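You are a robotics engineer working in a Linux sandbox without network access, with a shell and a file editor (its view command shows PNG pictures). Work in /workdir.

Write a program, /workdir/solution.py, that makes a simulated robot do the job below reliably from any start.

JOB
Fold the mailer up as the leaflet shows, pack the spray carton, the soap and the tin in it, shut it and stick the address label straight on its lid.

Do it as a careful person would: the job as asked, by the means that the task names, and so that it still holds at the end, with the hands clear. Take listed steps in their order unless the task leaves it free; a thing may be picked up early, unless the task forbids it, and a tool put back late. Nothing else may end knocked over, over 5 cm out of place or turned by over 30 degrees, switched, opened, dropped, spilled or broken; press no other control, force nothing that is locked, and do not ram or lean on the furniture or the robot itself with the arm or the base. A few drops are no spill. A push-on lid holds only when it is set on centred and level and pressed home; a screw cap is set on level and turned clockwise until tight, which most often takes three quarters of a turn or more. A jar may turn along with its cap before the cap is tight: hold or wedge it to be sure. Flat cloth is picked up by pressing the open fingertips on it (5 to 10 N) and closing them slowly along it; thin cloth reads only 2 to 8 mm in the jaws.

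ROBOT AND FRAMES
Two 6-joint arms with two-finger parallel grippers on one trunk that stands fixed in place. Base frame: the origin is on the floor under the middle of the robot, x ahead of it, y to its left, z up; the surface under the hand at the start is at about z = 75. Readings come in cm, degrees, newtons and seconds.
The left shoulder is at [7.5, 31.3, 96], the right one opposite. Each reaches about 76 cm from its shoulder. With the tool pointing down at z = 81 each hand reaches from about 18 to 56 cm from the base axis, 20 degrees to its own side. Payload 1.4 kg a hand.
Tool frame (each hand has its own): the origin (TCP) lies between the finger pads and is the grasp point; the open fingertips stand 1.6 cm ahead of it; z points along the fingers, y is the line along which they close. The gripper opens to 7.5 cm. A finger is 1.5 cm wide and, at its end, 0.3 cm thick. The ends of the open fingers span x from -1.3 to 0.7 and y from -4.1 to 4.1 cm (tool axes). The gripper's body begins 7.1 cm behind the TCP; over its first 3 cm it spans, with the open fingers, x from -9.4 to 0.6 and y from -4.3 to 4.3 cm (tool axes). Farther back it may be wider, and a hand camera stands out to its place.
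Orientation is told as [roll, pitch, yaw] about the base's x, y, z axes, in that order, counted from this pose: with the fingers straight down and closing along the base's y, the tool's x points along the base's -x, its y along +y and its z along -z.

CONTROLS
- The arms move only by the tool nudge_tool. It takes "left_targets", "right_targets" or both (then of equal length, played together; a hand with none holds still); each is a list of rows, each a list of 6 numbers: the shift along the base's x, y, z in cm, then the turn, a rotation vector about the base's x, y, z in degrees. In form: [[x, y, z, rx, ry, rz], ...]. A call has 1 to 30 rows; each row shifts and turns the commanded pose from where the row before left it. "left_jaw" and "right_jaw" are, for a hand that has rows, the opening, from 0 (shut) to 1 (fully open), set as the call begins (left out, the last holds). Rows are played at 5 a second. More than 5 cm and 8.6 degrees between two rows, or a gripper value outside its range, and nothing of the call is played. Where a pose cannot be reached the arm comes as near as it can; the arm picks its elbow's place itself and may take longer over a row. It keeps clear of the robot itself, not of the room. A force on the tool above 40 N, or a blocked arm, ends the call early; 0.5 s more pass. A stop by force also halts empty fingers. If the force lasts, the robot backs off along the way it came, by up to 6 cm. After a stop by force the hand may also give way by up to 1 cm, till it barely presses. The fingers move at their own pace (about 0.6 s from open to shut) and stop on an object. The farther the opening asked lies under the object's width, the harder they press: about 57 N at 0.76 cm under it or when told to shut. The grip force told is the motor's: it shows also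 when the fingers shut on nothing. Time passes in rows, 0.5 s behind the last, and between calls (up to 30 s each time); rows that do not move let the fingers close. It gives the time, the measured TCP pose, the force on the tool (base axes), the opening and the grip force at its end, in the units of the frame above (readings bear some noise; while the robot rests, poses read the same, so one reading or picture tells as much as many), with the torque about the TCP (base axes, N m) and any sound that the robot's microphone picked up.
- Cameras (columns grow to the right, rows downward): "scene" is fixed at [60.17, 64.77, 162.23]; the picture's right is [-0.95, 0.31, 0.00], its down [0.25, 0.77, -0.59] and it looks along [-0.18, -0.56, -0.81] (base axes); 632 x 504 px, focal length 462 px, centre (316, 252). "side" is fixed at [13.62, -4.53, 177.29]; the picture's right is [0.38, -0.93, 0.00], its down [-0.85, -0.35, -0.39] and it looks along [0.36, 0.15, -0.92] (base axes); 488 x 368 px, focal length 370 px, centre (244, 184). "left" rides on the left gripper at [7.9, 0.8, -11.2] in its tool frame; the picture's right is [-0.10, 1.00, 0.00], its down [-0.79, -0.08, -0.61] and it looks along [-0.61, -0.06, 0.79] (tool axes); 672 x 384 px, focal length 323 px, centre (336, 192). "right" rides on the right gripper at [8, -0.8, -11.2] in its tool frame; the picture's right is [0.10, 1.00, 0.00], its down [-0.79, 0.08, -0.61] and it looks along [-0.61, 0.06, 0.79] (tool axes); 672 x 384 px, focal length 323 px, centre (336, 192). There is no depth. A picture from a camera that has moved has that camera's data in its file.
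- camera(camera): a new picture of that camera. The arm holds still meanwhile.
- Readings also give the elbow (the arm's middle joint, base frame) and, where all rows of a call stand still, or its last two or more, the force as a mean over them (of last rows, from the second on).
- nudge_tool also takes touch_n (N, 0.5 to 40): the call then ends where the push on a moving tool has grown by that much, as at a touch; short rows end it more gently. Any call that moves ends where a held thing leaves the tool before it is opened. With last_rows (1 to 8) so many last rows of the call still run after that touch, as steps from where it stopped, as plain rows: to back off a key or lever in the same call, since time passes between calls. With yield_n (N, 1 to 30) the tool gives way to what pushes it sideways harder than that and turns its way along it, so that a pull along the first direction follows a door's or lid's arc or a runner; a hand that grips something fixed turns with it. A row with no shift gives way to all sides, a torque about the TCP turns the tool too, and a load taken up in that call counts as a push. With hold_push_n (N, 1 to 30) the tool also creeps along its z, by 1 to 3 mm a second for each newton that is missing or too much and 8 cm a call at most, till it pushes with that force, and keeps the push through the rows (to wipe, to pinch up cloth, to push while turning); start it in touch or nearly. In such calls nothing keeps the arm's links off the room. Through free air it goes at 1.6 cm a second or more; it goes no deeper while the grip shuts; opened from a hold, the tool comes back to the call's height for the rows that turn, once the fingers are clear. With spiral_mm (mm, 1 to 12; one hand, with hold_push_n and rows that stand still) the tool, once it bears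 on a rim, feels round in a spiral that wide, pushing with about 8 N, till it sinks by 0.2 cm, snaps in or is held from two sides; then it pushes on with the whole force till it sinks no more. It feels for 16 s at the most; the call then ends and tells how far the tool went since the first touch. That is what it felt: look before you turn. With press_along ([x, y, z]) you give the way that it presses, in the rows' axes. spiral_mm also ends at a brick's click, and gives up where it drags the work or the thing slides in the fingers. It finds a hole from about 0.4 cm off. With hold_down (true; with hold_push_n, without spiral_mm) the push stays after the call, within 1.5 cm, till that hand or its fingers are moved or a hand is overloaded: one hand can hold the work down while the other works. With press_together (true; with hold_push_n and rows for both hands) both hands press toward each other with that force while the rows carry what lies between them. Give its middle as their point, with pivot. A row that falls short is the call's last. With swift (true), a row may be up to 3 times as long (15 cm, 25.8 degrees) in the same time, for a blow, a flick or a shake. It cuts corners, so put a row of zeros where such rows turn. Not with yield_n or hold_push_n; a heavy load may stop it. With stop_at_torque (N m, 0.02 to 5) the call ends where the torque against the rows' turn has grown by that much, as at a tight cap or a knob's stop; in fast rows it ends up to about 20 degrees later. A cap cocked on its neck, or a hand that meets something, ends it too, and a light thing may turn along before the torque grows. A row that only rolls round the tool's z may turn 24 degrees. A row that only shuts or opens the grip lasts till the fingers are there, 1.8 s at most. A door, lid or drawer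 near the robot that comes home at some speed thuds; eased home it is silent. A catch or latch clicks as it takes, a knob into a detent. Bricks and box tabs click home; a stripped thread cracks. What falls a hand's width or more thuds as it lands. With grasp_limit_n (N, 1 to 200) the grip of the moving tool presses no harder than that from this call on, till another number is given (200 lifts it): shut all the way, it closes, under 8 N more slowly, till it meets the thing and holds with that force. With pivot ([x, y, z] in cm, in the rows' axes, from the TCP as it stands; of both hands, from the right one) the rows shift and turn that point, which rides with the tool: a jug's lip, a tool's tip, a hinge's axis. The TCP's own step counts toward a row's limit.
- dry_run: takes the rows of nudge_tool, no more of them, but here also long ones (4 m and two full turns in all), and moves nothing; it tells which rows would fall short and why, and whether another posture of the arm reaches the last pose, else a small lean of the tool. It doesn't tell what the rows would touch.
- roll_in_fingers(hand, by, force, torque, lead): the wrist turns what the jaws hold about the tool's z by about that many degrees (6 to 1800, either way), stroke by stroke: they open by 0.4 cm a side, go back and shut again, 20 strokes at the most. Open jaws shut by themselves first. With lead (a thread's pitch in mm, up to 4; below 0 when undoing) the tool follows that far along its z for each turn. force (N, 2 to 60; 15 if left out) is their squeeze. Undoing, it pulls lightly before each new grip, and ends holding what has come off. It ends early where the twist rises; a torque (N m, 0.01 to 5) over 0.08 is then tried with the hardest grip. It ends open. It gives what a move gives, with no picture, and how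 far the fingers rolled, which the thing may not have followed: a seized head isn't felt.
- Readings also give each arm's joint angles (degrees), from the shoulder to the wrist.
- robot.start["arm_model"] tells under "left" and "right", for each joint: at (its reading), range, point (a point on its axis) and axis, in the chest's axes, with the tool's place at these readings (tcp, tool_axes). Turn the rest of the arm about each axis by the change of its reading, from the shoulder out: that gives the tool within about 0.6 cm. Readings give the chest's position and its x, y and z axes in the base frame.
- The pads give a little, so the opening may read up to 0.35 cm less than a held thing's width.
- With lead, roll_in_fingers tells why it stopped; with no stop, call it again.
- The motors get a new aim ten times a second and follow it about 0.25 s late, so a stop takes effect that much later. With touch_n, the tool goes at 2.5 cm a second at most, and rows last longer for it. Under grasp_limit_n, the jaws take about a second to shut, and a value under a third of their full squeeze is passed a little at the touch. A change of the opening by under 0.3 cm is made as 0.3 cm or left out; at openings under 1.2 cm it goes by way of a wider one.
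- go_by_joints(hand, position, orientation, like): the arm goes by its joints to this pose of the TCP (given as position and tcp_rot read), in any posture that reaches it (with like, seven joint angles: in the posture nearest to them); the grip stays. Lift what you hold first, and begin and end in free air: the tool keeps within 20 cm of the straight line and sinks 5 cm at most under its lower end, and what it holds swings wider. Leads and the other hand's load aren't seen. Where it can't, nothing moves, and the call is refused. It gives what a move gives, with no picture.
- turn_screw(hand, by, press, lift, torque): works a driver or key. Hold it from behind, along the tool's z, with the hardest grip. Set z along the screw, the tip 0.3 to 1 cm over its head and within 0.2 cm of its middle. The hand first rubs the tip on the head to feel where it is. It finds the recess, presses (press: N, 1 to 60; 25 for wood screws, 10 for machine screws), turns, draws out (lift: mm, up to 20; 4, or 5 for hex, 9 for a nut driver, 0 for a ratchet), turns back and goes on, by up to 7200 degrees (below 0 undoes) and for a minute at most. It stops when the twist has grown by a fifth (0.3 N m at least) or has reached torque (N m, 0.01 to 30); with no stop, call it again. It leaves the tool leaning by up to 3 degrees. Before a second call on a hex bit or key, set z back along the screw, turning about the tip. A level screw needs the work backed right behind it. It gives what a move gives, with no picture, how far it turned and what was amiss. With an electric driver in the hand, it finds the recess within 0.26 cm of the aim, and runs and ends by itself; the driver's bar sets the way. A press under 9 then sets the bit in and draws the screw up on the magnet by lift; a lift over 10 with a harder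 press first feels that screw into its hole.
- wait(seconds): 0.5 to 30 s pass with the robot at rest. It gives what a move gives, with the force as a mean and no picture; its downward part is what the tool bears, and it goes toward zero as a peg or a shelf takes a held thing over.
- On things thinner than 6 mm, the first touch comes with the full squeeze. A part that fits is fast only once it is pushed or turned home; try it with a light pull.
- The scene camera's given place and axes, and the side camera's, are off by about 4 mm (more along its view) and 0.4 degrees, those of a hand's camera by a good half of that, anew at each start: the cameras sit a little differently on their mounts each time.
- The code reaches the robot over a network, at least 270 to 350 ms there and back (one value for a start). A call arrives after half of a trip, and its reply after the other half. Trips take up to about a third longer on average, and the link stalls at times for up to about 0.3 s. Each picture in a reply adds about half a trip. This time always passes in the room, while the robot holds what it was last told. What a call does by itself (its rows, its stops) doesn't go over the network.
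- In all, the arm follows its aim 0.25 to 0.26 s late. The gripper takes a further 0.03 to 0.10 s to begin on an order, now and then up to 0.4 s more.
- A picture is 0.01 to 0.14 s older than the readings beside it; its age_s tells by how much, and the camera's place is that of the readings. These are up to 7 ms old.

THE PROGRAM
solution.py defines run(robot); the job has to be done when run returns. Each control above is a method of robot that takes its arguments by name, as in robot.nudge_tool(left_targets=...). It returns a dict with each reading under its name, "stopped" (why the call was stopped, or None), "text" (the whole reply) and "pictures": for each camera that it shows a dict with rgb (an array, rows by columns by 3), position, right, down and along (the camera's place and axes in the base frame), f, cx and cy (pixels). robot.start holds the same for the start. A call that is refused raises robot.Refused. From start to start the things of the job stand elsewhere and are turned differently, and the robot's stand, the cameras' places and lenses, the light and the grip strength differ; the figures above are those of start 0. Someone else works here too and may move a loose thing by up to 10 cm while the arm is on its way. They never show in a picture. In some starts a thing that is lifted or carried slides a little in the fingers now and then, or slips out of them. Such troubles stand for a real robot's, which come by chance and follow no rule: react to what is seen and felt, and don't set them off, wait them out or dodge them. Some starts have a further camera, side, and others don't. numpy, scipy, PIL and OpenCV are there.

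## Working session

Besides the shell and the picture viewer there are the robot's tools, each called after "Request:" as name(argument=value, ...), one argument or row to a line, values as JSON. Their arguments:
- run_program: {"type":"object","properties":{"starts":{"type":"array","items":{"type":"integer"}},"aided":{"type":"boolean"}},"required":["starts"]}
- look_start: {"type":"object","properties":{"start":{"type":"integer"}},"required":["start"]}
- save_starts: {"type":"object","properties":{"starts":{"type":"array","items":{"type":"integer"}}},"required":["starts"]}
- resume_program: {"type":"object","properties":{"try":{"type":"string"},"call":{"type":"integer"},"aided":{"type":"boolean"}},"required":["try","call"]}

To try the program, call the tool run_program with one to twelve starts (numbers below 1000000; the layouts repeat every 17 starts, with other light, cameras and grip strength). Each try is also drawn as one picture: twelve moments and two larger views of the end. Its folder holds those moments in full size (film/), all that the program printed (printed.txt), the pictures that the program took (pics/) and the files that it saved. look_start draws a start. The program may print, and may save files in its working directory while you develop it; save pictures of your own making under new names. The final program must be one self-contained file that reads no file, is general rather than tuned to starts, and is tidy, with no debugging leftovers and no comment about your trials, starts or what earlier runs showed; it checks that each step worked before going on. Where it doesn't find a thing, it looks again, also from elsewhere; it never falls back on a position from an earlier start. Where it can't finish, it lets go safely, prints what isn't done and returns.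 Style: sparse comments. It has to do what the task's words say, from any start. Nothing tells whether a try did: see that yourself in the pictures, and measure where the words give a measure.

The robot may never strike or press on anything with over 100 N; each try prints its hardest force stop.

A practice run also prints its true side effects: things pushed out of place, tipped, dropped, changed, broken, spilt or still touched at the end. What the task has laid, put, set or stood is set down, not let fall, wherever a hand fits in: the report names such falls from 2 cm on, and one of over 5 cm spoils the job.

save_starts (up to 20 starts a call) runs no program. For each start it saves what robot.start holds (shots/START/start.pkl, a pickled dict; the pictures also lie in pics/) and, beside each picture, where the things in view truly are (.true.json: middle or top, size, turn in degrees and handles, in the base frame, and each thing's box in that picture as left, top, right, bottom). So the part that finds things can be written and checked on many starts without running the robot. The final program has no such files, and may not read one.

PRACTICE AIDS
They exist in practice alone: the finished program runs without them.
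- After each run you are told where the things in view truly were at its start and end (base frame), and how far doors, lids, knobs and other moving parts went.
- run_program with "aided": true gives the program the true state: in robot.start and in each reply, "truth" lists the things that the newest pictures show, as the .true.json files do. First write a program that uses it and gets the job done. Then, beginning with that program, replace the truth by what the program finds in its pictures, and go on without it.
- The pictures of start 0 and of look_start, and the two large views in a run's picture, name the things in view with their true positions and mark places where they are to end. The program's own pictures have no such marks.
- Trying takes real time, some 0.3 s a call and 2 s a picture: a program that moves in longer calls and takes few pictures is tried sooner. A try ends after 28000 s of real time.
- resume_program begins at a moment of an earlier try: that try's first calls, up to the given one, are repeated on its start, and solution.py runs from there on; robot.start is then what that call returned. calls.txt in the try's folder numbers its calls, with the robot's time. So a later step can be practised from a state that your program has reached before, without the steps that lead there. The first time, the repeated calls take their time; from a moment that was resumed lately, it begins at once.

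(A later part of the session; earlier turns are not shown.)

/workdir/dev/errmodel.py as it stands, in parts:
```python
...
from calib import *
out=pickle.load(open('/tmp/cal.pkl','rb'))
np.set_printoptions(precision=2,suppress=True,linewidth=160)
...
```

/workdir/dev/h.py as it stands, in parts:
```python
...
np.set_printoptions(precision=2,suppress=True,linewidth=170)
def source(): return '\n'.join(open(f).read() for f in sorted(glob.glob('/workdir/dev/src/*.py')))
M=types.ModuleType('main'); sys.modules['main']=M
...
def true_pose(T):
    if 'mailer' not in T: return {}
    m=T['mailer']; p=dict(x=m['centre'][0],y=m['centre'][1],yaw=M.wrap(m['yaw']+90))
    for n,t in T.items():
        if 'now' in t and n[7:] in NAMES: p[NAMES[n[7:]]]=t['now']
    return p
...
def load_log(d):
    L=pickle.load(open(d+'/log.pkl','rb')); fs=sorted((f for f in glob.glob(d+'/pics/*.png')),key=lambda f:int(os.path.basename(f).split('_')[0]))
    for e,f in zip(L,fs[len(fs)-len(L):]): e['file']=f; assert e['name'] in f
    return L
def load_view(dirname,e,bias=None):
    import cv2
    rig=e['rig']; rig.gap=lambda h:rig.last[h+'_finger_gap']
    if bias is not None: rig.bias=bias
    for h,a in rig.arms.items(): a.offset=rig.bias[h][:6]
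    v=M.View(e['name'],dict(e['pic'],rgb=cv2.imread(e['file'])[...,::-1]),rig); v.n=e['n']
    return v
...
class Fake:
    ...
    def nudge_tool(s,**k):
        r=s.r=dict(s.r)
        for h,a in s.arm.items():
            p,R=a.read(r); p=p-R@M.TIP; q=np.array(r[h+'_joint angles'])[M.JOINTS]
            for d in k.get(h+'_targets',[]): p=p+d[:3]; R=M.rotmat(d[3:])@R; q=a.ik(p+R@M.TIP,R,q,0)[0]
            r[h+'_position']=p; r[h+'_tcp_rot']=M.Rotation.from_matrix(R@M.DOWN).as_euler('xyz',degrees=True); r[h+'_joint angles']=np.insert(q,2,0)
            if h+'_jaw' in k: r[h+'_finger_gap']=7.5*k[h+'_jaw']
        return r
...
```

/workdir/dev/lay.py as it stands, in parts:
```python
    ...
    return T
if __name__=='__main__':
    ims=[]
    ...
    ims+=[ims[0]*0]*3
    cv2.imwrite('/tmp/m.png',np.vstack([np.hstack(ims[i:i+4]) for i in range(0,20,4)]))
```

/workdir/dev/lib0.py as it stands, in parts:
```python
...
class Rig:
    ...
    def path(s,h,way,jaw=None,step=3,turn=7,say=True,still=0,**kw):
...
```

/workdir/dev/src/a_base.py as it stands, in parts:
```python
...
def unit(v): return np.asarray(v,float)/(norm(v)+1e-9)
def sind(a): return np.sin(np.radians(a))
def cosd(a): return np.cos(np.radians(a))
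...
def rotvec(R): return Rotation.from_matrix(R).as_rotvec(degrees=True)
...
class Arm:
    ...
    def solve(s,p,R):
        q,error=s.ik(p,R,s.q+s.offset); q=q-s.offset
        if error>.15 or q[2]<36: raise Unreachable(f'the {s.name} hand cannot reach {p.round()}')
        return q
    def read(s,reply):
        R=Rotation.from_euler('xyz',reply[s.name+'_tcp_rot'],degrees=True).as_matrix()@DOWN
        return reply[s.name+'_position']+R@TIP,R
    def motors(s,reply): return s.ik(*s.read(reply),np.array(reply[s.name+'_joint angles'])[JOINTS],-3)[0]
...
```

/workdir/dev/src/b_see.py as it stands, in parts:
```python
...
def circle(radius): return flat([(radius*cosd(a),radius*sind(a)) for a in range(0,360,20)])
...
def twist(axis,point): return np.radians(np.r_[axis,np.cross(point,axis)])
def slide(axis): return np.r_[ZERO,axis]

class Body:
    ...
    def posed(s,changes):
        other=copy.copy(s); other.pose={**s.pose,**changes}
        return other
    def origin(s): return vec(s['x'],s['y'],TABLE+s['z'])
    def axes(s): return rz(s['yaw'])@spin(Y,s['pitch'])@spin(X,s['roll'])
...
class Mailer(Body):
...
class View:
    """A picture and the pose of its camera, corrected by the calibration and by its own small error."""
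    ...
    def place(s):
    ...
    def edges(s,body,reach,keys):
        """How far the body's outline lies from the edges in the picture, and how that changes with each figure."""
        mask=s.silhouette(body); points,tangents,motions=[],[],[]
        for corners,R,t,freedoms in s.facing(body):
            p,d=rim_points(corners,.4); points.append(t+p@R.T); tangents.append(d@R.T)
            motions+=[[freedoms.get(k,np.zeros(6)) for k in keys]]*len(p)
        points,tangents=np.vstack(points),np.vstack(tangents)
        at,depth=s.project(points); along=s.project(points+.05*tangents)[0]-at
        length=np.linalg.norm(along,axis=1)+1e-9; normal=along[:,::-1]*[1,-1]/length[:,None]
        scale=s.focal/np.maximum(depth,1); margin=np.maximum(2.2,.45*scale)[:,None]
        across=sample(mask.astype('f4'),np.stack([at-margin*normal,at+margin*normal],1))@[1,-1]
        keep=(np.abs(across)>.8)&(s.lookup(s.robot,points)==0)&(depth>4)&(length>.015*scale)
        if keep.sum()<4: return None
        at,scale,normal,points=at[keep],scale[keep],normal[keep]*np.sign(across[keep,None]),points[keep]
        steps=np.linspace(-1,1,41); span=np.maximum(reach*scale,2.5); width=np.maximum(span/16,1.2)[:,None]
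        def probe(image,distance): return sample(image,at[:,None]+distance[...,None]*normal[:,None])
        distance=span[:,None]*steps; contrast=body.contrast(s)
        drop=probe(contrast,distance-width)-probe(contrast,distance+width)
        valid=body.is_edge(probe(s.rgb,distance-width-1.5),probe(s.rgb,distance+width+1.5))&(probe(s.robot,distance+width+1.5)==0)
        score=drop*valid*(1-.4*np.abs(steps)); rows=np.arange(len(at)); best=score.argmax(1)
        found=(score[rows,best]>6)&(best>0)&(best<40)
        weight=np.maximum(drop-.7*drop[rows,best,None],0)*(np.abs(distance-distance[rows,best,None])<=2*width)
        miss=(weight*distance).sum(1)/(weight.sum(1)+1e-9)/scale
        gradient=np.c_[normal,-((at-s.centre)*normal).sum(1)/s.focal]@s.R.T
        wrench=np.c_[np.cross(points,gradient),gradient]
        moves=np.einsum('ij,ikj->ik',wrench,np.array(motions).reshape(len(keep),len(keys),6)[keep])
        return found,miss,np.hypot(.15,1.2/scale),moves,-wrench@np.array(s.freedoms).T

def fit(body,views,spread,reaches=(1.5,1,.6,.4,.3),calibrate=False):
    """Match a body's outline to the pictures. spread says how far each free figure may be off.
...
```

Request:
run_program(
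  starts=[19,23,33,27],
  aided=true,
)

```text
start 19: the program ran to its end; ended at 205 s after 128 calls; force stops 0; side effects: none; picture: runs/083_start19/film.png
truly, at the start (base frame, cm): mailer middle [38.0, 6.1, 75.1], turned -101.0 degrees; spray carton middle [40.7, 38.9, 75.9], turned 129.0 degrees; mailer inside top [38.3, 6.0, 75.3], turned -101.0 degrees; soap middle [42.1, -21.2, 75.8], turned -112.0 degrees; tin middle [61.5, 26.3, 75.8], turned -54.0 degrees; address label middle [57.0, -27.7, 82.5], turned -73.0 degrees; mailer left front ear middle [31.5, 19.6, 75.1], turned to -0.0 degrees (shut 90.0, open 0.0); mailer front wall middle [29.0, 7.9, 75.1], turned to 0.0 degrees (shut 90.0, open 0.0); mailer left outer wall middle [40.5, 19.2, 75.1], turned to -0.0 degrees (shut 90.0, open 0.0); mailer left wall top middle [41.2, 22.9, 75.1], turned to 0.0 degrees (shut 90.0, open 0.0); mailer left inner wall middle [41.9, 26.5, 75.1], turned to 0.0 degrees (shut 90.0, open 0.0); mailer left back ear middle [49.1, 16.2, 75.1], turned to 0.0 degrees (shut 90.0, open 0.0); mailer right front ear middle [26.8, -3.9, 75.1], turned to -0.0 degrees (shut 90.0, open 0.0); mailer back wall middle [46.9, 4.4, 75.1], turned to -0.0 degrees (shut 90.0, open 0.0); mailer right inner wall middle [34.0, -14.3, 75.1], turned to 0.0 degrees (shut 90.0, open 0.0); mailer right outer wall middle [35.4, -6.9, 75.1], turned to -0.0 degrees (shut 90.0, open 0.0)
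truly, at the end (base frame, cm): mailer middle [38.0, 6.1, 75.1], turned -101.0 degrees; spray carton middle [40.7, 38.9, 75.9], turned 129.0 degrees; mailer inside top [38.3, 6.0, 75.3], turned -101.0 degrees; soap middle [42.1, -21.2, 75.8], turned -112.0 degrees; tin middle [61.5, 26.3, 75.8], turned -54.0 degrees; address label middle [57.0, -27.7, 82.5], turned -73.0 degrees; mailer right outer wall middle [35.4, -6.9, 75.1], turned to -0.0 degrees (shut 90.0, open 0.0); mailer right front ear middle [26.8, -3.9, 75.1], turned to -0.0 degrees (shut 90.0, open 0.0); mailer right wall top middle [34.7, -10.7, 75.1], turned to 0.0 degrees (shut 90.0, open 0.0); mailer front wall middle [29.0, 7.9, 75.1], turned to 0.0 degrees (shut 90.0, open 0.0); mailer right back ear middle [44.4, -7.4, 75.1], turned to 0.0 degrees (shut 90.0, open 0.0); mailer right inner wall middle [34.0, -14.3, 75.1], turned to 0.0 degrees (shut 90.0, open 0.0); mailer back wall middle [46.9, 4.4, 75.1], turned to -0.0 degrees (shut 90.0, open 0.0); mailer right lid wing middle [53.5, -8.4, 75.1], turned to 0.0 degrees (shut 90.0, open 0.0); mailer left front ear middle [31.5, 19.6, 75.1], turned to -0.0 degrees (shut 90.0, open 0.0); mailer left outer wall middle [40.5, 19.2, 75.1], turned to -0.0 degrees (shut 90.0, open 0.0)
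truly, parts that move: mailer left front ear turns from 90 (shut) to 0 (open) degrees: -0 at the start, -0 to -0 on the way, -0 at the end; mailer front wall turns from 90 (shut) to 0 (open) degrees: 0 at the start, 0 to 0 on the way, 0 at the end; mailer left outer wall turns from 90 (shut) to 0 (open) degrees: -0 at the start, -0 to -0 on the way, -0 at the end; mailer left wall top turns from 90 (shut) to 0 (open) degrees: 0 at the start, 0 to 0 on the way, 0 at the end; mailer left inner wall turns from 90 (shut) to 0 (open) degrees: 0 at the start, 0 to 0 on the way, 0 at the end; mailer left back ear turns from 90 (shut) to 0 (open) degrees: 0 at the start, 0 to 0 on the way, 0 at the end; mailer right front ear turns from 90 (shut) to 0 (open) degrees: -0 at the start, -0 to -0 on the way, -0 at the end; mailer back wall turns from 90 (shut) to 0 (open) degrees: -0 at the start, -0 to -0 on the way, -0 at the end

start 23: the program ran to its end; ended at 212 s after 128 calls; force stops 0; side effects: none; picture: runs/083_start23/film.png
truly, at the start (base frame, cm): mailer middle [27.7, 7.2, 75.1], turned -88.0 degrees; spray carton middle [53.5, 29.5, 75.9], turned 62.0 degrees; mailer inside top [28.1, 7.2, 75.3], turned -88.0 degrees; soap middle [31.9, -28.6, 75.8], turned 1.0 degrees; tin middle [49.7, 40.5, 75.8], turned 171.0 degrees; address label middle [43.6, -26.1, 82.5], turned -72.0 degrees; mailer right wall top middle [28.2, -9.9, 75.1], turned to 0.0 degrees (shut 90.0, open 0.0); mailer right inner wall middle [28.3, -13.6, 75.1], turned to 0.0 degrees (shut 90.0, open 0.0); mailer right outer wall middle [28.1, -6.1, 75.1], turned to -0.0 degrees (shut 90.0, open 0.0); mailer right back ear middle [37.0, -4.6, 75.1], turned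 to 0.0 degrees (shut 90.0, open 0.0); mailer right front ear middle [19.1, -5.1, 75.1], turned to -0.0 degrees (shut 90.0, open 0.0); mailer right lid wing middle [46.1, -3.6, 75.1], turned to 0.0 degrees (shut 90.0, open 0.0); label feeder middle [47.7, -24.7, 78.7], turned -72.0 degrees; mailer back wall middle [36.9, 7.4, 75.1], turned to -0.0 degrees (shut 90.0, open 0.0); mailer left inner wall middle [27.2, 28.0, 75.1], turned to 0.0 degrees (shut 90.0, open 0.0); mailer front wall middle [18.7, 6.9, 75.1], turned to -0.0 degrees (shut 90.0, open 0.0)
truly, at the end (base frame, cm): mailer middle [27.7, 7.2, 75.1], turned -88.0 degrees; spray carton middle [53.5, 29.5, 75.9], turned 62.0 degrees; mailer inside top [28.1, 7.2, 75.3], turned -88.0 degrees; soap middle [31.9, -28.6, 75.8], turned 1.0 degrees; tin middle [49.7, 40.5, 75.8], turned 171.0 degrees; address label middle [43.6, -26.1, 82.5], turned -72.0 degrees; label feeder middle [47.7, -24.7, 78.7], turned -72.0 degrees; mailer right inner wall middle [28.3, -13.6, 75.1], turned to 0.0 degrees (shut 90.0, open 0.0); mailer right back ear middle [37.0, -4.6, 75.1], turned to 0.0 degrees (shut 90.0, open 0.0); mailer right lid wing middle [46.1, -3.6, 75.1], turned to 0.0 degrees (shut 90.0, open 0.0); mailer right wall top middle [28.2, -9.9, 75.1], turned to 0.0 degrees (shut 90.0, open 0.0); mailer right outer wall middle [28.1, -6.1, 75.1], turned to -0.0 degrees (shut 90.0, open 0.0); mailer left inner wall middle [27.2, 28.0, 75.1], turned to 0.0 degrees (shut 90.0, open 0.0); mailer left wall top middle [27.3, 24.3, 75.1], turned to 0.0 degrees (shut 90.0, open 0.0); mailer left outer wall middle [27.4, 20.5, 75.1], turned to -0.0 degrees (shut 90.0, open 0.0); mailer lid middle [45.8, 7.7, 75.1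], turned to -0.0 degrees (shut 90.0, open 0.0)
truly, parts that move: mailer right wall top turns from 90 (shut) to 0 (open) degrees: 0 at the start, 0 to 0 on the way, 0 at the end; mailer right inner wall turns from 90 (shut) to 0 (open) degrees: 0 at the start, 0 to 0 on the way, 0 at the end; mailer right outer wall turns from 90 (shut) to 0 (open) degrees: -0 at the start, -0 to -0 on the way, -0 at the end; mailer right back ear turns from 90 (shut) to 0 (open) degrees: 0 at the start, 0 to 0 on the way, 0 at the end; mailer right front ear turns from 90 (shut) to 0 (open) degrees: -0 at the start, -0 to -0 on the way, -0 at the end; mailer right lid wing turns from 90 (shut) to 0 (open) degrees: 0 at the start, 0 to 0 on the way, 0 at the end; mailer back wall turns from 90 (shut) to 0 (open) degrees: -0 at the start, -0 to -0 on the way, -0 at the end; mailer left inner wall turns from 90 (shut) to 0 (open) degrees: 0 at the start, 0 to 0 on the way, 0 at the end

start 33: the program ran to its end; ended at 199 s after 128 calls; force stops 0; side effects: none; picture: runs/083_start33/film.png
truly, at the start (base frame, cm): mailer middle [36.9, 9.1, 75.1], turned -91.0 degrees; spray carton middle [30.1, 49.3, 75.9], turned 126.0 degrees; mailer inside top [37.3, 9.0, 75.3], turned -91.0 degrees; soap middle [45.5, -19.0, 75.8], turned -72.0 degrees; tin middle [46.0, 37.8, 75.8], turned 163.0 degrees; address label middle [56.8, -15.0, 82.5], turned -106.0 degrees; mailer right front ear middle [27.9, -2.9, 75.1], turned to -0.0 degrees (shut 90.0, open 0.0); mailer right outer wall middle [36.8, -4.2, 75.1], turned to -0.0 degrees (shut 90.0, open 0.0); mailer right wall top middle [36.8, -8.0, 75.1], turned to 0.0 degrees (shut 90.0, open 0.0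); mailer right inner wall middle [36.7, -11.8, 75.1], turned to 0.0 degrees (shut 90.0, open 0.0); mailer front wall middle [27.9, 9.1, 75.1], turned to 0.0 degrees (shut 90.0, open 0.0); mailer right back ear middle [45.8, -3.0, 75.1], turned to 0.0 degrees (shut 90.0, open 0.0); mailer back wall middle [46.0, 9.0, 75.1], turned to -0.0 degrees (shut 90.0, open 0.0); mailer left front ear middle [28.1, 21.1, 75.1], turned to -0.0 degrees (shut 90.0, open 0.0); mailer left inner wall middle [37.1, 29.9, 75.1], turned to 0.0 degrees (shut 90.0, open 0.0); mailer right lid wing middle [54.9, -2.4, 75.1], turned to 0.0 degrees (shut 90.0, open 0.0)
truly, at the end (base frame, cm): mailer middle [36.9, 9.1, 75.1], turned -91.0 degrees; spray carton middle [30.1, 49.3, 75.9], turned 126.0 degrees; mailer inside top [37.3, 9.0, 75.3], turned -91.0 degrees; soap middle [45.5, -19.0, 75.8], turned -72.0 degrees; tin middle [46.0, 37.8, 75.8], turned 163.0 degrees; address label middle [56.8, -15.0, 82.5], turned -106.0 degrees; mailer right outer wall middle [36.8, -4.2, 75.1], turned to -0.0 degrees (shut 90.0, open 0.0); mailer right wall top middle [36.8, -8.0, 75.1], turned to 0.0 degrees (shut 90.0, open 0.0); mailer right back ear middle [45.8, -3.0, 75.1], turned to 0.0 degrees (shut 90.0, open 0.0); mailer right inner wall middle [36.7, -11.8, 75.1], turned to 0.0 degrees (shut 90.0, open 0.0); mailer right front ear middle [27.9, -2.9, 75.1], turned to -0.0 degrees (shut 90.0, open 0.0); mailer back wall middle [46.0, 9.0, 75.1], turned to -0.0 degrees (shut 90.0, open 0.0); mailer right lid wing middle [54.9, -2.4, 75.1], turned to 0.0 degrees (shut 90.0, open 0.0); mailer front wall middle [27.9, 9.1, 75.1], turned to 0.0 degrees (shut 90.0, open 0.0); mailer lid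 middle [55.0, 8.9, 75.1], turned to -0.0 degrees (shut 90.0, open 0.0); label feeder middle [60.9, -16.2, 78.7], turned -106.0 degrees
truly, parts that move: mailer right front ear turns from 90 (shut) to 0 (open) degrees: -0 at the start, -0 to -0 on the way, -0 at the end; mailer right outer wall turns from 90 (shut) to 0 (open) degrees: -0 at the start, -0 to -0 on the way, -0 at the end; mailer right wall top turns from 90 (shut) to 0 (open) degrees: 0 at the start, 0 to 0 on the way, 0 at the end; mailer right inner wall turns from 90 (shut) to 0 (open) degrees: 0 at the start, 0 to 0 on the way, 0 at the end; mailer front wall turns from 90 (shut) to 0 (open) degrees: 0 at the start, 0 to 0 on the way, 0 at the end; mailer right back ear turns from 90 (shut) to 0 (open) degrees: 0 at the start, 0 to 0 on the way, 0 at the end; mailer back wall turns from 90 (shut) to 0 (open) degrees: -0 at the start, -0 to -0 on the way, -0 at the end; mailer left front ear turns from 90 (shut) to 0 (open) degrees: -0 at the start, -0 to -0 on the way, -0 at the end

start 27: the program ran to its end; ended at 199 s after 128 calls; force stops 0; side effects: none; picture: runs/083_start27/film.png
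truly, at the start (base frame, cm): mailer middle [29.0, 2.5, 75.1], turned -112.0 degrees; spray carton middle [53.5, 31.6, 75.9], turned 167.0 degrees; mailer inside top [29.3, 2.4, 75.3], turned -112.0 degrees; soap middle [21.7, -29.3, 75.8], turned 73.0 degrees; tin middle [26.9, 31.8, 75.8], turned 62.0 degrees; address label middle [36.8, -28.7, 82.5], turned -71.0 degrees; mailer right back ear middle [32.7, -12.0, 75.1], turned to 0.0 degrees (shut 90.0, open 0.0); mailer right outer wall middle [23.9, -9.8, 75.1], turned to -0.0 degrees (shut 90.0, open 0.0); mailer right wall top middle [22.5, -13.3, 75.1], turned to 0.0 degrees (shut 90.0, open 0.0); mailer right lid wing middle [41.4, -14.7, 75.1], turned to 0.0 degrees (shut 90.0, open 0.0); mailer back wall middle [37.4, -0.9, 75.1], turned to -0.0 degrees (shut 90.0, open 0.0); mailer right inner wall middle [21.1, -16.7, 75.1], turned to 0.0 degrees (shut 90.0, open 0.0); mailer left outer wall middle [34.0, 14.8, 75.1], turned to -0.0 degrees (shut 90.0, open 0.0); mailer left front ear middle [25.2, 17.0, 75.1], turned to -0.0 degrees (shut 90.0, open 0.0); mailer left wall top middle [35.4, 18.3, 75.1], turned to 0.0 degrees (shut 90.0, open 0.0); mailer lid middle [45.7, -4.3, 75.1], turned to -0.0 degrees (shut 90.0, open 0.0)
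truly, at the end (base frame, cm): mailer middle [29.0, 2.5, 75.1], turned -112.0 degrees; spray carton middle [53.5, 31.6, 75.9], turned 167.0 degrees; mailer inside top [29.3, 2.4, 75.3], turned -112.0 degrees; soap middle [21.7, -29.3, 75.8], turned 73.0 degrees; tin middle [26.9, 31.8, 75.8], turned 62.0 degrees; address label middle [36.8, -28.7, 82.5], turned -71.0 degrees; mailer right outer wall middle [23.9, -9.8, 75.1], turned to -0.0 degrees (shut 90.0, open 0.0); mailer right back ear middle [32.7, -12.0, 75.1], turned to 0.0 degrees (shut 90.0, open 0.0); mailer right wall top middle [22.5, -13.3, 75.1], turned to 0.0 degrees (shut 90.0, open 0.0); mailer right inner wall middle [21.1, -16.7, 75.1], turned to 0.0 degrees (shut 90.0, open 0.0); mailer right front ear middle [16.1, -5.2, 75.1], turned to -0.0 degrees (shut 90.0, open 0.0); mailer right lid wing middle [41.4, -14.7, 75.1], turned to 0.0 degrees (shut 90.0, open 0.0); mailer back wall middle [37.4, -0.9, 75.1], turned to -0.0 degrees (shut 90.0, open 0.0); label feeder middle [40.8, -27.3, 78.7], turned -71.0 degrees; mailer front wall middle [20.6, 6.0, 75.1], turned to 0.0 degrees (shut 90.0, open 0.0); mailer lid middle [45.7, -4.3, 75.1], turned to -0.0 degrees (shut 90.0, open 0.0)
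truly, parts that move: mailer right back ear turns from 90 (shut) to 0 (open) degrees: 0 at the start, 0 to 0 on the way, 0 at the end; mailer right outer wall turns from 90 (shut) to 0 (open) degrees: -0 at the start, -0 to -0 on the way, -0 at the end; mailer right wall top turns from 90 (shut) to 0 (open) degrees: 0 at the start, 0 to 0 on the way, 0 at the end; mailer right lid wing turns from 90 (shut) to 0 (open) degrees: 0 at the start, 0 to 0 on the way, 0 at the end; mailer back wall turns from 90 (shut) to 0 (open) degrees: -0 at the start, -0 to -0 on the way, -0 at the end; mailer right inner wall turns from 90 (shut) to 0 (open) degrees: 0 at the start, 0 to 0 on the way, 0 at the end; mailer left outer wall turns from 90 (shut) to 0 (open) degrees: -0 at the start, -0 to -0 on the way, -0 at the end; mailer left front ear turns from 90 (shut) to 0 (open) degrees: -0 at the start, -0 to -0 on the way, -0 at the end
```

```bash
cd /workdir; cat > /tmp/t4.py <<'E'
import sys; sys.path.insert(0,'/workdir/dev')
from h import *
D=[]
for d in sorted(glob.glob('runs/083_*')):
    L=load_log(d); bias,pose=pickle.load(open(d.replace('083','082')+'/cal.pkl','rb')); p=true_pose(L[-1]['T']); m=M.Mailer(**pose)
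    V=[load_view(d,e,bias) for e in L]
    m=M.fit(m,V,dict(x=3,y=3,yaw=3),(1.5,1,.6,.4),True); print(d,np.array([m[a]-p[a] for a in('x','y','yaw')]),m.support,np.std([v.error for v in V[2:]],0),'\n',bias['left'],'\n',bias['right'])
    Q=M.rz(p['yaw']-m['yaw']); mt=M.Mailer().posed(p)
    for v,e in zip(V,L):
        if not v.arm: continue
        for it in range(3):
            found,miss,noise,_,cam=v.edges(m,.4,['x']); w=1/noise[found]/(1+(miss/noise)[found]**2); J=cam[found][:,-6:]*w[:,None]; H=J.T@J
            v.error+=np.linalg.solve(H+np.eye(6)*.3,J.T@(miss[found]*w)); v.place()
        q=v.arm.motors(e['rig'].last)
        D.append(dict(d=d[-2:],h=v.name,pos=mt.origin()+Q@(v.position-m.origin()),R=Q@v.R,H=H,q=q,dq=v.arm.sent-q,arm=v.arm,given=v.given,n=found.sum(),qr=np.array(e['rig'].last[v.name+'_joint angles'])[M.JOINTS],c=mt.origin()))
pickle.dump(D,open('/tmp/D.pkl','wb'))
E
python3 /tmp/t4.py; cat > /tmp/t5.py <<'E'
import sys; sys.path.insert(0,'/workdir/dev')
from h import *
from main import *
D=[d for d in pickle.load(open('/tmp/D.pkl','rb')) if d['n']>60]
print('q read - ik',np.std([d['q']-d['qr'] for d in D],0))
def feats(d,off):
    p,R,P,W=d['arm'].fk(d['q']+off); c=p+R@d['given'][0]; Rc=R@d['given'][1]
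    y=np.r_[R.T@(d['pos']-c),R.T@rotvec(d['R']@Rc.T)]
    T=np.array([slide(a) for a in R.T]+[twist(a,c) for a in R.T]).T; f=lambda L:np.linalg.solve(T,np.array(L).T)
    K=f([twist(w,x) for w,x in zip(W,P)]); q=d['q']
    ms=[(P[1]+P[2])/2,(P[2]+P[3])/2,P[4],P[5]+R[:,2]*3]
    tau=np.array([sum(np.cross(x-P[j],[0,0,-9.81*w])@W[j] for x,w,g in zip(ms,[1.3,1.,.45,.8],[1,2,4,5]) if g>=j)/100 for j in range(6)])
    F=dict(off=(K,3),mount=(np.eye(6),.25),play=(K*np.tanh(d['dq']/.2),.3),sag=(K*tau/[1,5,3,.5,.5,.2],.7),scale=(K*(q-[0,30,80,60,90,0])/100,1),
      ecc=(np.c_[K*sind(q),K*cosd(q)],.5),ecc2=(np.c_[K*sind(2*q),K*cosd(2*q)],.3),base=(f([slide(a) for a in np.eye(3)]+[twist(a,P[0]) for a in(X,Y)]),.4),
      length=(f([slide(unit(P[i+1]-P[i])) for i in range(5)]+[slide(W[1])]),.3),
      skew=(f([twist(unit(a),P[i]) for i in (1,2,3) for a in(P[i+1]-P[i],np.cross(P[i+1]-P[i],W[i]))]+[twist(unit(np.cross(W[4],W[5])),P[5])]),.5),
      gplay=(K*np.tanh(tau/.05),.3),blank=(f([slide(X),slide(Y),twist(Z,d['c'])]),np.array([.03,.03,.29])))
    E=np.eye(6); E[:3,3:]=np.radians(np.cross(np.eye(3),-d['given'][0]).T)
    return y,F,E
def trial(names,show=()):
    out=[];Zs=[]
    for s in sorted({d['d'] for d in D}):
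        for h in('left','right'):
            ds=[d for d in D if d['d']==s and d['h']==h]; off=np.zeros(6)
            for it in range(3):
                rows=[feats(d,off) for d in ds]; sig=np.concatenate([np.ones(rows[0][1][n][0].shape[1])*rows[0][1][n][1] for n in names])
                Js=[np.hstack([r[1][n][0] for n in names]) for r in rows]; Ws=[np.linalg.inv(np.linalg.inv(d['H']+1e-3*np.eye(6))*.3+np.diag([.04]*3+[.08]*3)**2) for d in ds]
                A=sum(J.T@W@J for J,W in zip(Js,Ws))+np.diag(sig**-2); b=sum(J.T@W@r[0] for J,W,r in zip(Js,Ws,rows)); b[:6]-=off/9
                z=np.linalg.solve(A,b); off=off+z[:6]
            for J,W,r in zip(Js,Ws,rows): out.append(r[2]@(r[0]-J@np.linalg.solve(A-J.T@W@J,b-J.T@W@r[0])))
            z[:6]=off; ends=np.cumsum([0]+[rows[0][1][n][0].shape[1] for n in names])
            Zs.append([z[ends[names.index(n)]:ends[names.index(n)+1]] for n in show])
    print('+'.join(names[3:]),'LOO rms',np.sqrt(np.mean(np.square(out),0)).round(3))
    for z in Zs if show else(): print('    ',*z)
if __name__=='__main__':
    B=['off','mount','blank']
    trial(B); trial(B+['play'])
    for n in('sag','gplay','scale','ecc','ecc2','base','length','skew'): trial(B+['play',n])
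E
python3 /tmp/t5.py
```

```text
runs/083_start19 [-2.06 -0.8  -1.06] (16444, 0.9859104262845494) [0.11 0.09 0.07 0.23 0.21 0.16] 
 [ 1.36 -0.44  1.03  2.44  1.2   3.06 -0.06 -0.11  0.1  -0.09 -0.19  0.02] 
 [-0.85  0.7   0.27  5.99  1.11 -4.92 -0.1   0.29  0.44  0.21 -0.11 -0.15]
runs/083_start23 [ 0.06 -0.68 -1.94] (15540, 0.9602076124567474) [0.08 0.09 0.07 0.17 0.14 0.12] 
 [ 1.22 -0.7   0.77 -2.51 -1.07 -0.19 -0.09 -0.2  -0.12  0.08 -0.09  0.07] 
 [-0.87  0.7  -0.33  2.96  2.45 -1.31  0.02  0.03 -0.22  0.12 -0.1  -0.02]
runs/083_start27 [-0.75  0.42  0.07] (14307, 0.9451674704366784) [0.08 0.07 0.06 0.15 0.14 0.11] 
 [ 0.01 -0.07  0.77  1.43  1.08 -1.33 -0.14  0.04 -0.05 -0.09 -0.39 -0.  ] 
 [ 0.25 -0.11  0.64  0.85 -0.45  2.1   0.11 -0.15 -0.2  -0.01 -0.29  0.07]
runs/083_start33 [-0.05 -0.28  0.22] (17045, 0.9854309995953056) [0.11 0.1  0.07 0.25 0.15 0.14] 
 [ 0.96 -0.67  0.58 -0.49  1.53 -0.91 -0.02 -0.29  0.33 -0.24 -0.05  0.11] 
 [ 0.71  0.33 -0.46  0.88  2.97 -3.53  0.23  0.03  0.03  0.1  -0.14 -0.05]
q read - ik [0.05 0.05 0.07 0.06 0.05 0.05]
 LOO rms [0.2  0.25 0.14 0.28 0.3  0.23]
play LOO rms [0.19 0.24 0.14 0.28 0.3  0.23]
play+sag LOO rms [0.16 0.23 0.13 0.28 0.27 0.23]
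play+gplay LOO rms [0.18 0.24 0.14 0.28 0.28 0.23]
play+scale LOO rms [0.16 0.22 0.14 0.29 0.28 0.3 ]
play+ecc LOO rms [0.16 0.22 0.14 0.29 0.29 0.31]
play+ecc2 LOO rms [0.16 0.23 0.14 0.3  0.3  0.31]
play+base LOO rms [0.1  0.14 0.09 0.19 0.19 0.17]
play+length LOO rms [0.16 0.24 0.13 0.27 0.28 0.21]
play+skew LOO rms [0.16 0.23 0.15 0.28 0.28 0.23]
```

```bash
cd /workdir; cat > /tmp/t6.py <<'E'
from t5 import *
B=['off','mount','blank','base']
trial(B); trial(B+['play'],('base','off','play','mount'))
for n in('sag','gplay','scale','ecc','ecc2','length','skew'): trial(B+['play',n])
E
python3 /tmp/t6.py
```

```text
q read - ik [0.05 0.05 0.07 0.06 0.05 0.05]
base LOO rms [0.12 0.15 0.1  0.2  0.19 0.19]
base+play LOO rms [0.1  0.14 0.09 0.19 0.19 0.17]
     [ 1.4  -0.35 -0.5   0.3  -0.95] [-0.22  0.48  0.36  2.98  1.04  2.99] [-0.22 -0.03 -0.01 -0.04 -0.06 -0.07] [-0.05  0.02 -0.25  0.1  -0.17 -0.03]
     [ 2.58  0.89 -0.92 -0.37 -1.31] [-0.43  0.84  0.01  6.96  0.62 -4.81] [-0.22 -0.06 -0.03 -0.09 -0.05 -0.05] [-0.14  0.12  0.04  0.06 -0.03 -0.06]
     [-0.92 -0.12 -0.22  0.33 -0.95] [-0.56  0.48  0.22 -2.41 -1.21 -0.04] [-0.16 -0.03 -0.04 -0.03 -0.02 -0.04] [-0.12 -0.1  -0.26  0.26 -0.01  0.02]
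     [ 1.25  0.29 -0.31 -0.16 -0.82] [ 0.79  0.76  0.08  3.    2.23 -1.08] [-0.21 -0.03 -0.03 -0.05 -0.09 -0.03] [ 0.11 -0.04 -0.46 -0.04 -0.04  0.01]
     [ 0.79 -0.51 -0.22  0.3  -0.76] [ 0.02  0.45  0.61  1.55  0.86 -1.11] [-0.19  0.02  0.   -0.02 -0.06 -0.01] [-0.1   0.1  -0.22  0.05 -0.38 -0.03]
     [ 0.68 -0.25 -0.34 -0.23 -0.86] [-0.02  0.3   0.49  1.11 -0.76  2.34] [-0.2  -0.03 -0.05 -0.06 -0.05 -0.02] [ 0.12 -0.23 -0.37 -0.16 -0.21  0.06]
     [ 0.08 -0.18 -0.21  0.04 -1.17] [ 0.84  0.8   0.36 -0.65  1.6  -1.12] [-0.18  0.01 -0.01 -0.04 -0.03 -0.05] [ 0.   -0.17 -0.04 -0.11  0.02  0.06]
     [ 0.2   0.85 -0.32 -0.   -1.01] [ 0.42  0.71  0.22  0.62  2.71 -3.6 ] [-0.22 -0.02 -0.04 -0.04 -0.07 -0.07] [ 0.23 -0.12 -0.38  0.01 -0.06  0.  ]
base+play+sag LOO rms [0.09 0.12 0.09 0.18 0.18 0.14]
base+play+gplay LOO rms [0.1  0.14 0.09 0.18 0.18 0.16]
base+play+scale LOO rms [0.07 0.1  0.09 0.18 0.18 0.15]
base+play+ecc LOO rms [0.07 0.1  0.09 0.18 0.18 0.16]
base+play+ecc2 LOO rms [0.07 0.1  0.09 0.18 0.18 0.16]
base+play+length LOO rms [0.07 0.1  0.09 0.19 0.18 0.16]
base+play+skew LOO rms [0.1  0.14 0.09 0.2  0.19 0.17]
```

```bash
cd /workdir; sed -i "s/base=(f(\[slide(a) for a in np.eye(3)\]+\[twist(a,P\[0\]) for a in(X,Y)\]),.4)/shift=(f([slide(a) for a in np.eye(3)]),1.5),tilt=(f([twist(a,P[0]) for a in(X,Y)]),1),lin=(f([slide(a*b) for a in np.eye(3) for b in (p-vec(38,0,88))\/100]),2)/" /tmp/t5.py; cat > /tmp/t6.py <<'E'
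from t5 import *
B=['off','mount','blank','shift','play']
trial(B)
for n in('tilt','sag','gplay','scale','ecc','length','skew','lin'): trial(B+[n])
trial(B+['sag','scale'],('sag','scale','shift'));trial(B+['tilt','length'],('tilt','length','shift'));trial(B+['lin'],('lin',))
E
python3 /tmp/t6.py
```

```text
q read - ik [0.05 0.05 0.07 0.06 0.05 0.05]
shift+play LOO rms [0.15 0.15 0.12 0.27 0.29 0.22]
shift+play+tilt LOO rms [0.1  0.14 0.09 0.19 0.19 0.17]
shift+play+sag LOO rms [0.13 0.13 0.11 0.27 0.26 0.21]
shift+play+gplay LOO rms [0.15 0.16 0.11 0.27 0.28 0.22]
shift+play+scale LOO rms [0.12 0.12 0.12 0.27 0.26 0.22]
shift+play+ecc LOO rms [0.12 0.13 0.12 0.27 0.27 0.22]
shift+play+length LOO rms [0.1  0.11 0.12 0.27 0.27 0.2 ]
shift+play+skew LOO rms [0.13 0.15 0.12 0.27 0.28 0.22]
shift+play+lin LOO rms [0.08 0.12 0.1  0.27 0.27 0.2 ]
shift+play+sag+scale LOO rms [0.12 0.12 0.12 0.27 0.27 0.21]
     [ 0.    0.33  0.58  0.01 -0.14  0.  ] [ 0.25 -0.4  -0.64 -0.94  0.23  0.04] [ 1.64 -0.44 -0.58]
     [ 0.   -0.36  1.04  0.24 -0.25 -0.  ] [ 0.21  0.54 -1.02 -0.01 -0.31 -0.  ] [ 2.87  0.9  -0.62]
     [ 0.    0.29  0.14  0.15 -0.27 -0.  ] [-0.05 -0.54 -0.68 -0.58  0.09 -0.01] [-0.94 -0.32 -0.33]
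     [ 0.   -0.46  0.02  0.26  0.17  0.  ] [-0.16  1.11 -0.91 -0.33  0.12  0.01] [ 1.44  0.36 -0.08]
     [ 0.    0.58  0.01  0.29 -0.35  0.  ] [-0.08 -0.85 -0.39 -0.16 -0.2   0.05] [ 0.86 -0.62 -0.3 ]
     [ 0.   -0.23 -0.17  0.26  0.54  0.  ] [-0.08  0.58 -0.93 -0.27  0.7   0.07] [ 0.83 -0.14 -0.14]
     [ 0.    0.42  0.26  0.09 -0.8   0.  ] [ 0.07 -0.48 -0.49 -0.58 -0.29 -0.02] [ 0.2  -0.35 -0.4 ]
     [ 0.    0.08  0.74 -0.08 -0.35 -0.  ] [-0.   -0.01 -0.6  -0.76 -0.69 -0.1 ] [ 0.1   1.14 -0.29]
shift+play+tilt+length LOO rms [0.07 0.1  0.09 0.19 0.18 0.16]
     [ 0.28 -0.88] [-0.28 -0.18 -0.22 -0.09  0.02 -0.05] [ 1.76 -0.33 -0.49]
     [-0.29 -1.28] [-0.03 -0.21 -0.22 -0.39 -0.2   0.04] [ 3.02  0.67 -1.22]
     [ 0.29 -0.87] [-0.31 -0.25 -0.26 -0.33 -0.07 -0.08] [-0.79 -0.21 -0.27]
     [-0.08 -0.72] [-0.27 -0.27 -0.22 -0.28 -0.13  0.07] [ 1.59  0.27 -0.13]
     [ 0.25 -0.68] [-0.16 -0.12 -0.21 -0.23 -0.04 -0.1 ] [ 1.02 -0.52 -0.43]
     [-0.18 -0.81] [-0.06 -0.3  -0.27 -0.2  -0.06  0.03] [ 0.96 -0.24 -0.38]
     [ 0.03 -1.07] [-0.27 -0.15 -0.24 -0.19  0.01 -0.09] [ 0.32 -0.23 -0.26]
     [ 0.05 -0.98] [-0.06 -0.09 -0.22 -0.22 -0.01  0.03] [ 0.25  1.02 -0.51]
shift+play+lin LOO rms [0.08 0.12 0.1  0.27 0.27 0.2 ]
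     [-0.87  0.97 -0.82 -0.62 -1.33  0.05  0.08  1.22 -0.9 ]
     [-1.   -1.62 -0.8   1.82 -1.3  -0.07  1.02 -1.27 -1.23]
     [-1.43  1.   -1.73 -0.59 -1.55 -0.84 -0.1   1.35 -0.58]
     [-1.31 -0.65 -1.08  0.89 -1.62 -0.66  0.5  -0.79 -0.71]
     [-0.69  1.09 -1.71 -0.72 -1.11 -0.19 -0.02  1.2  -0.04]
     [-1.25 -0.62 -0.48  0.56 -1.31  0.48  0.5  -0.99 -0.88]
     [-1.03  0.91 -1.44 -0.71 -1.24 -0.31 -0.56  0.78 -0.49]
     [-0.75 -0.41 -0.92  1.   -1.   -0.02  0.37 -1.   -0.89]
```

```bash
cd /workdir; cat > /tmp/t7.py <<'E'
import sys; sys.path.insert(0,'/workdir/dev')
from h import *
from main import *
import inspect
src=open('/workdir/dev/src/b_see.py').read().replace("        return found,miss,","        s.dbg=at,normal,scale,points,gradient\n        return found,miss,")
ns=dict(vars(M)); exec(src,ns); M.View.edges=ns['View'].edges
rows=[]
for d in sorted(glob.glob('runs/083_*')):
    L=load_log(d); bias,pose=pickle.load(open(d.replace('083','082')+'/cal.pkl','rb')); m=M.Mailer(**pose)
    V=[load_view(d,e,bias) for e in L]; m=M.fit(m,V,dict(x=3,y=3,yaw=3),(1.5,1,.6,.4),True)
    for h in('left','right'):
      A=0;b=0
      for v in V:
        if v.name!=h: continue
        found,miss,noise,_,cam=v.edges(m,.4,['x']); at,normal,scale,P,grad=[a[found] for a in v.dbg]; miss,noise,cam=miss[found],noise[found],cam[found][:,-6:]
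        if len(miss)<80: continue
        r=(at-v.centre)/v.focal; rn=(r*normal).sum(1)*v.focal/scale
        E=np.c_[rn/100,rn*(r*r).sum(1)/100,normal/scale[:,None],1/scale,grad[:,2],np.ones(len(r))]
        w=1/noise
        for _ in range(3): res=miss-cam@np.linalg.lstsq(cam*w[:,None],miss*w,rcond=None)[0]; w=1/noise/(1+(res/noise*2)**2)
        Pj=np.eye(len(w))-(cam*w[:,None])@np.linalg.pinv(cam*w[:,None]); J=Pj@(E*w[:,None]); A=A+J.T@J; b=b+J.T@(miss*w)
        loc=(P-m.origin())@m.axes(); rows.append(np.c_[loc[:,0],np.abs(loc[:,1]),res,scale])
      k=[0,1,2,3,4,6]; A=A[np.ix_(k,k)]; print(d[-2:],h,'f%,k1%,cx,cy,pxbias,cmbias',np.linalg.solve(A,b[k]),np.sqrt(np.diag(np.linalg.inv(A)))/3)
R=np.vstack(rows); import collections; acc=collections.defaultdict(list)
for u,v,r,s in R: acc[round(u,1),round(v,1)].append(r)
K=sorted(k for k in acc if len(acc[k])>40); pickle.dump({k:np.median(acc[k]) for k in K},open('/tmp/acc.pkl','wb'))
import cv2; im=np.full((760,1300,3),255,'u1')
for i,k in enumerate(K):
    p=(int(400+k[0]*29),int(740-k[1]*29)); r=np.median(acc[k]); cv2.circle(im,p,2,(0,0,0),-1)
    if i%3==0: cv2.putText(im,str(round(100*r)),p,0,.45,(0,0,255),1)
cv2.imwrite('/tmp/m.png',im)
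E
python3 /tmp/t7.py
```

```text
19 left f%,k1%,cx,cy,pxbias,cmbias [ 0.41 -0.05 -0.03  0.64 -0.68  0.05] [0.11 0.07 0.17 0.35 0.09 0.01]
19 right f%,k1%,cx,cy,pxbias,cmbias [ 0.2  -0.04  0.4  -0.39 -0.72  0.04] [0.11 0.06 0.16 0.33 0.09 0.01]
23 left f%,k1%,cx,cy,pxbias,cmbias [ 0.18 -0.06 -0.19  0.4  -0.78  0.05] [0.11 0.07 0.18 0.36 0.1  0.01]
23 right f%,k1%,cx,cy,pxbias,cmbias [-0.05 -0.12 -0.07  0.54 -0.2  -0.01] [0.11 0.07 0.19 0.37 0.09 0.01]
27 left f%,k1%,cx,cy,pxbias,cmbias [ 0.57  0.01  0.    1.41 -0.67  0.04] [0.12 0.08 0.2  0.41 0.1  0.01]
27 right f%,k1%,cx,cy,pxbias,cmbias [-0.28 -0.22  0.12 -0.67 -0.24 -0.01] [0.11 0.07 0.19 0.36 0.1  0.01]
33 left f%,k1%,cx,cy,pxbias,cmbias [ 0.49 -0.02  0.07  0.89 -0.87  0.07] [0.1  0.07 0.16 0.33 0.09 0.01]
33 right f%,k1%,cx,cy,pxbias,cmbias [ 0.13 -0.09 -0.04  0.03 -0.54  0.03] [0.1  0.06 0.15 0.3  0.08 0.01]
```

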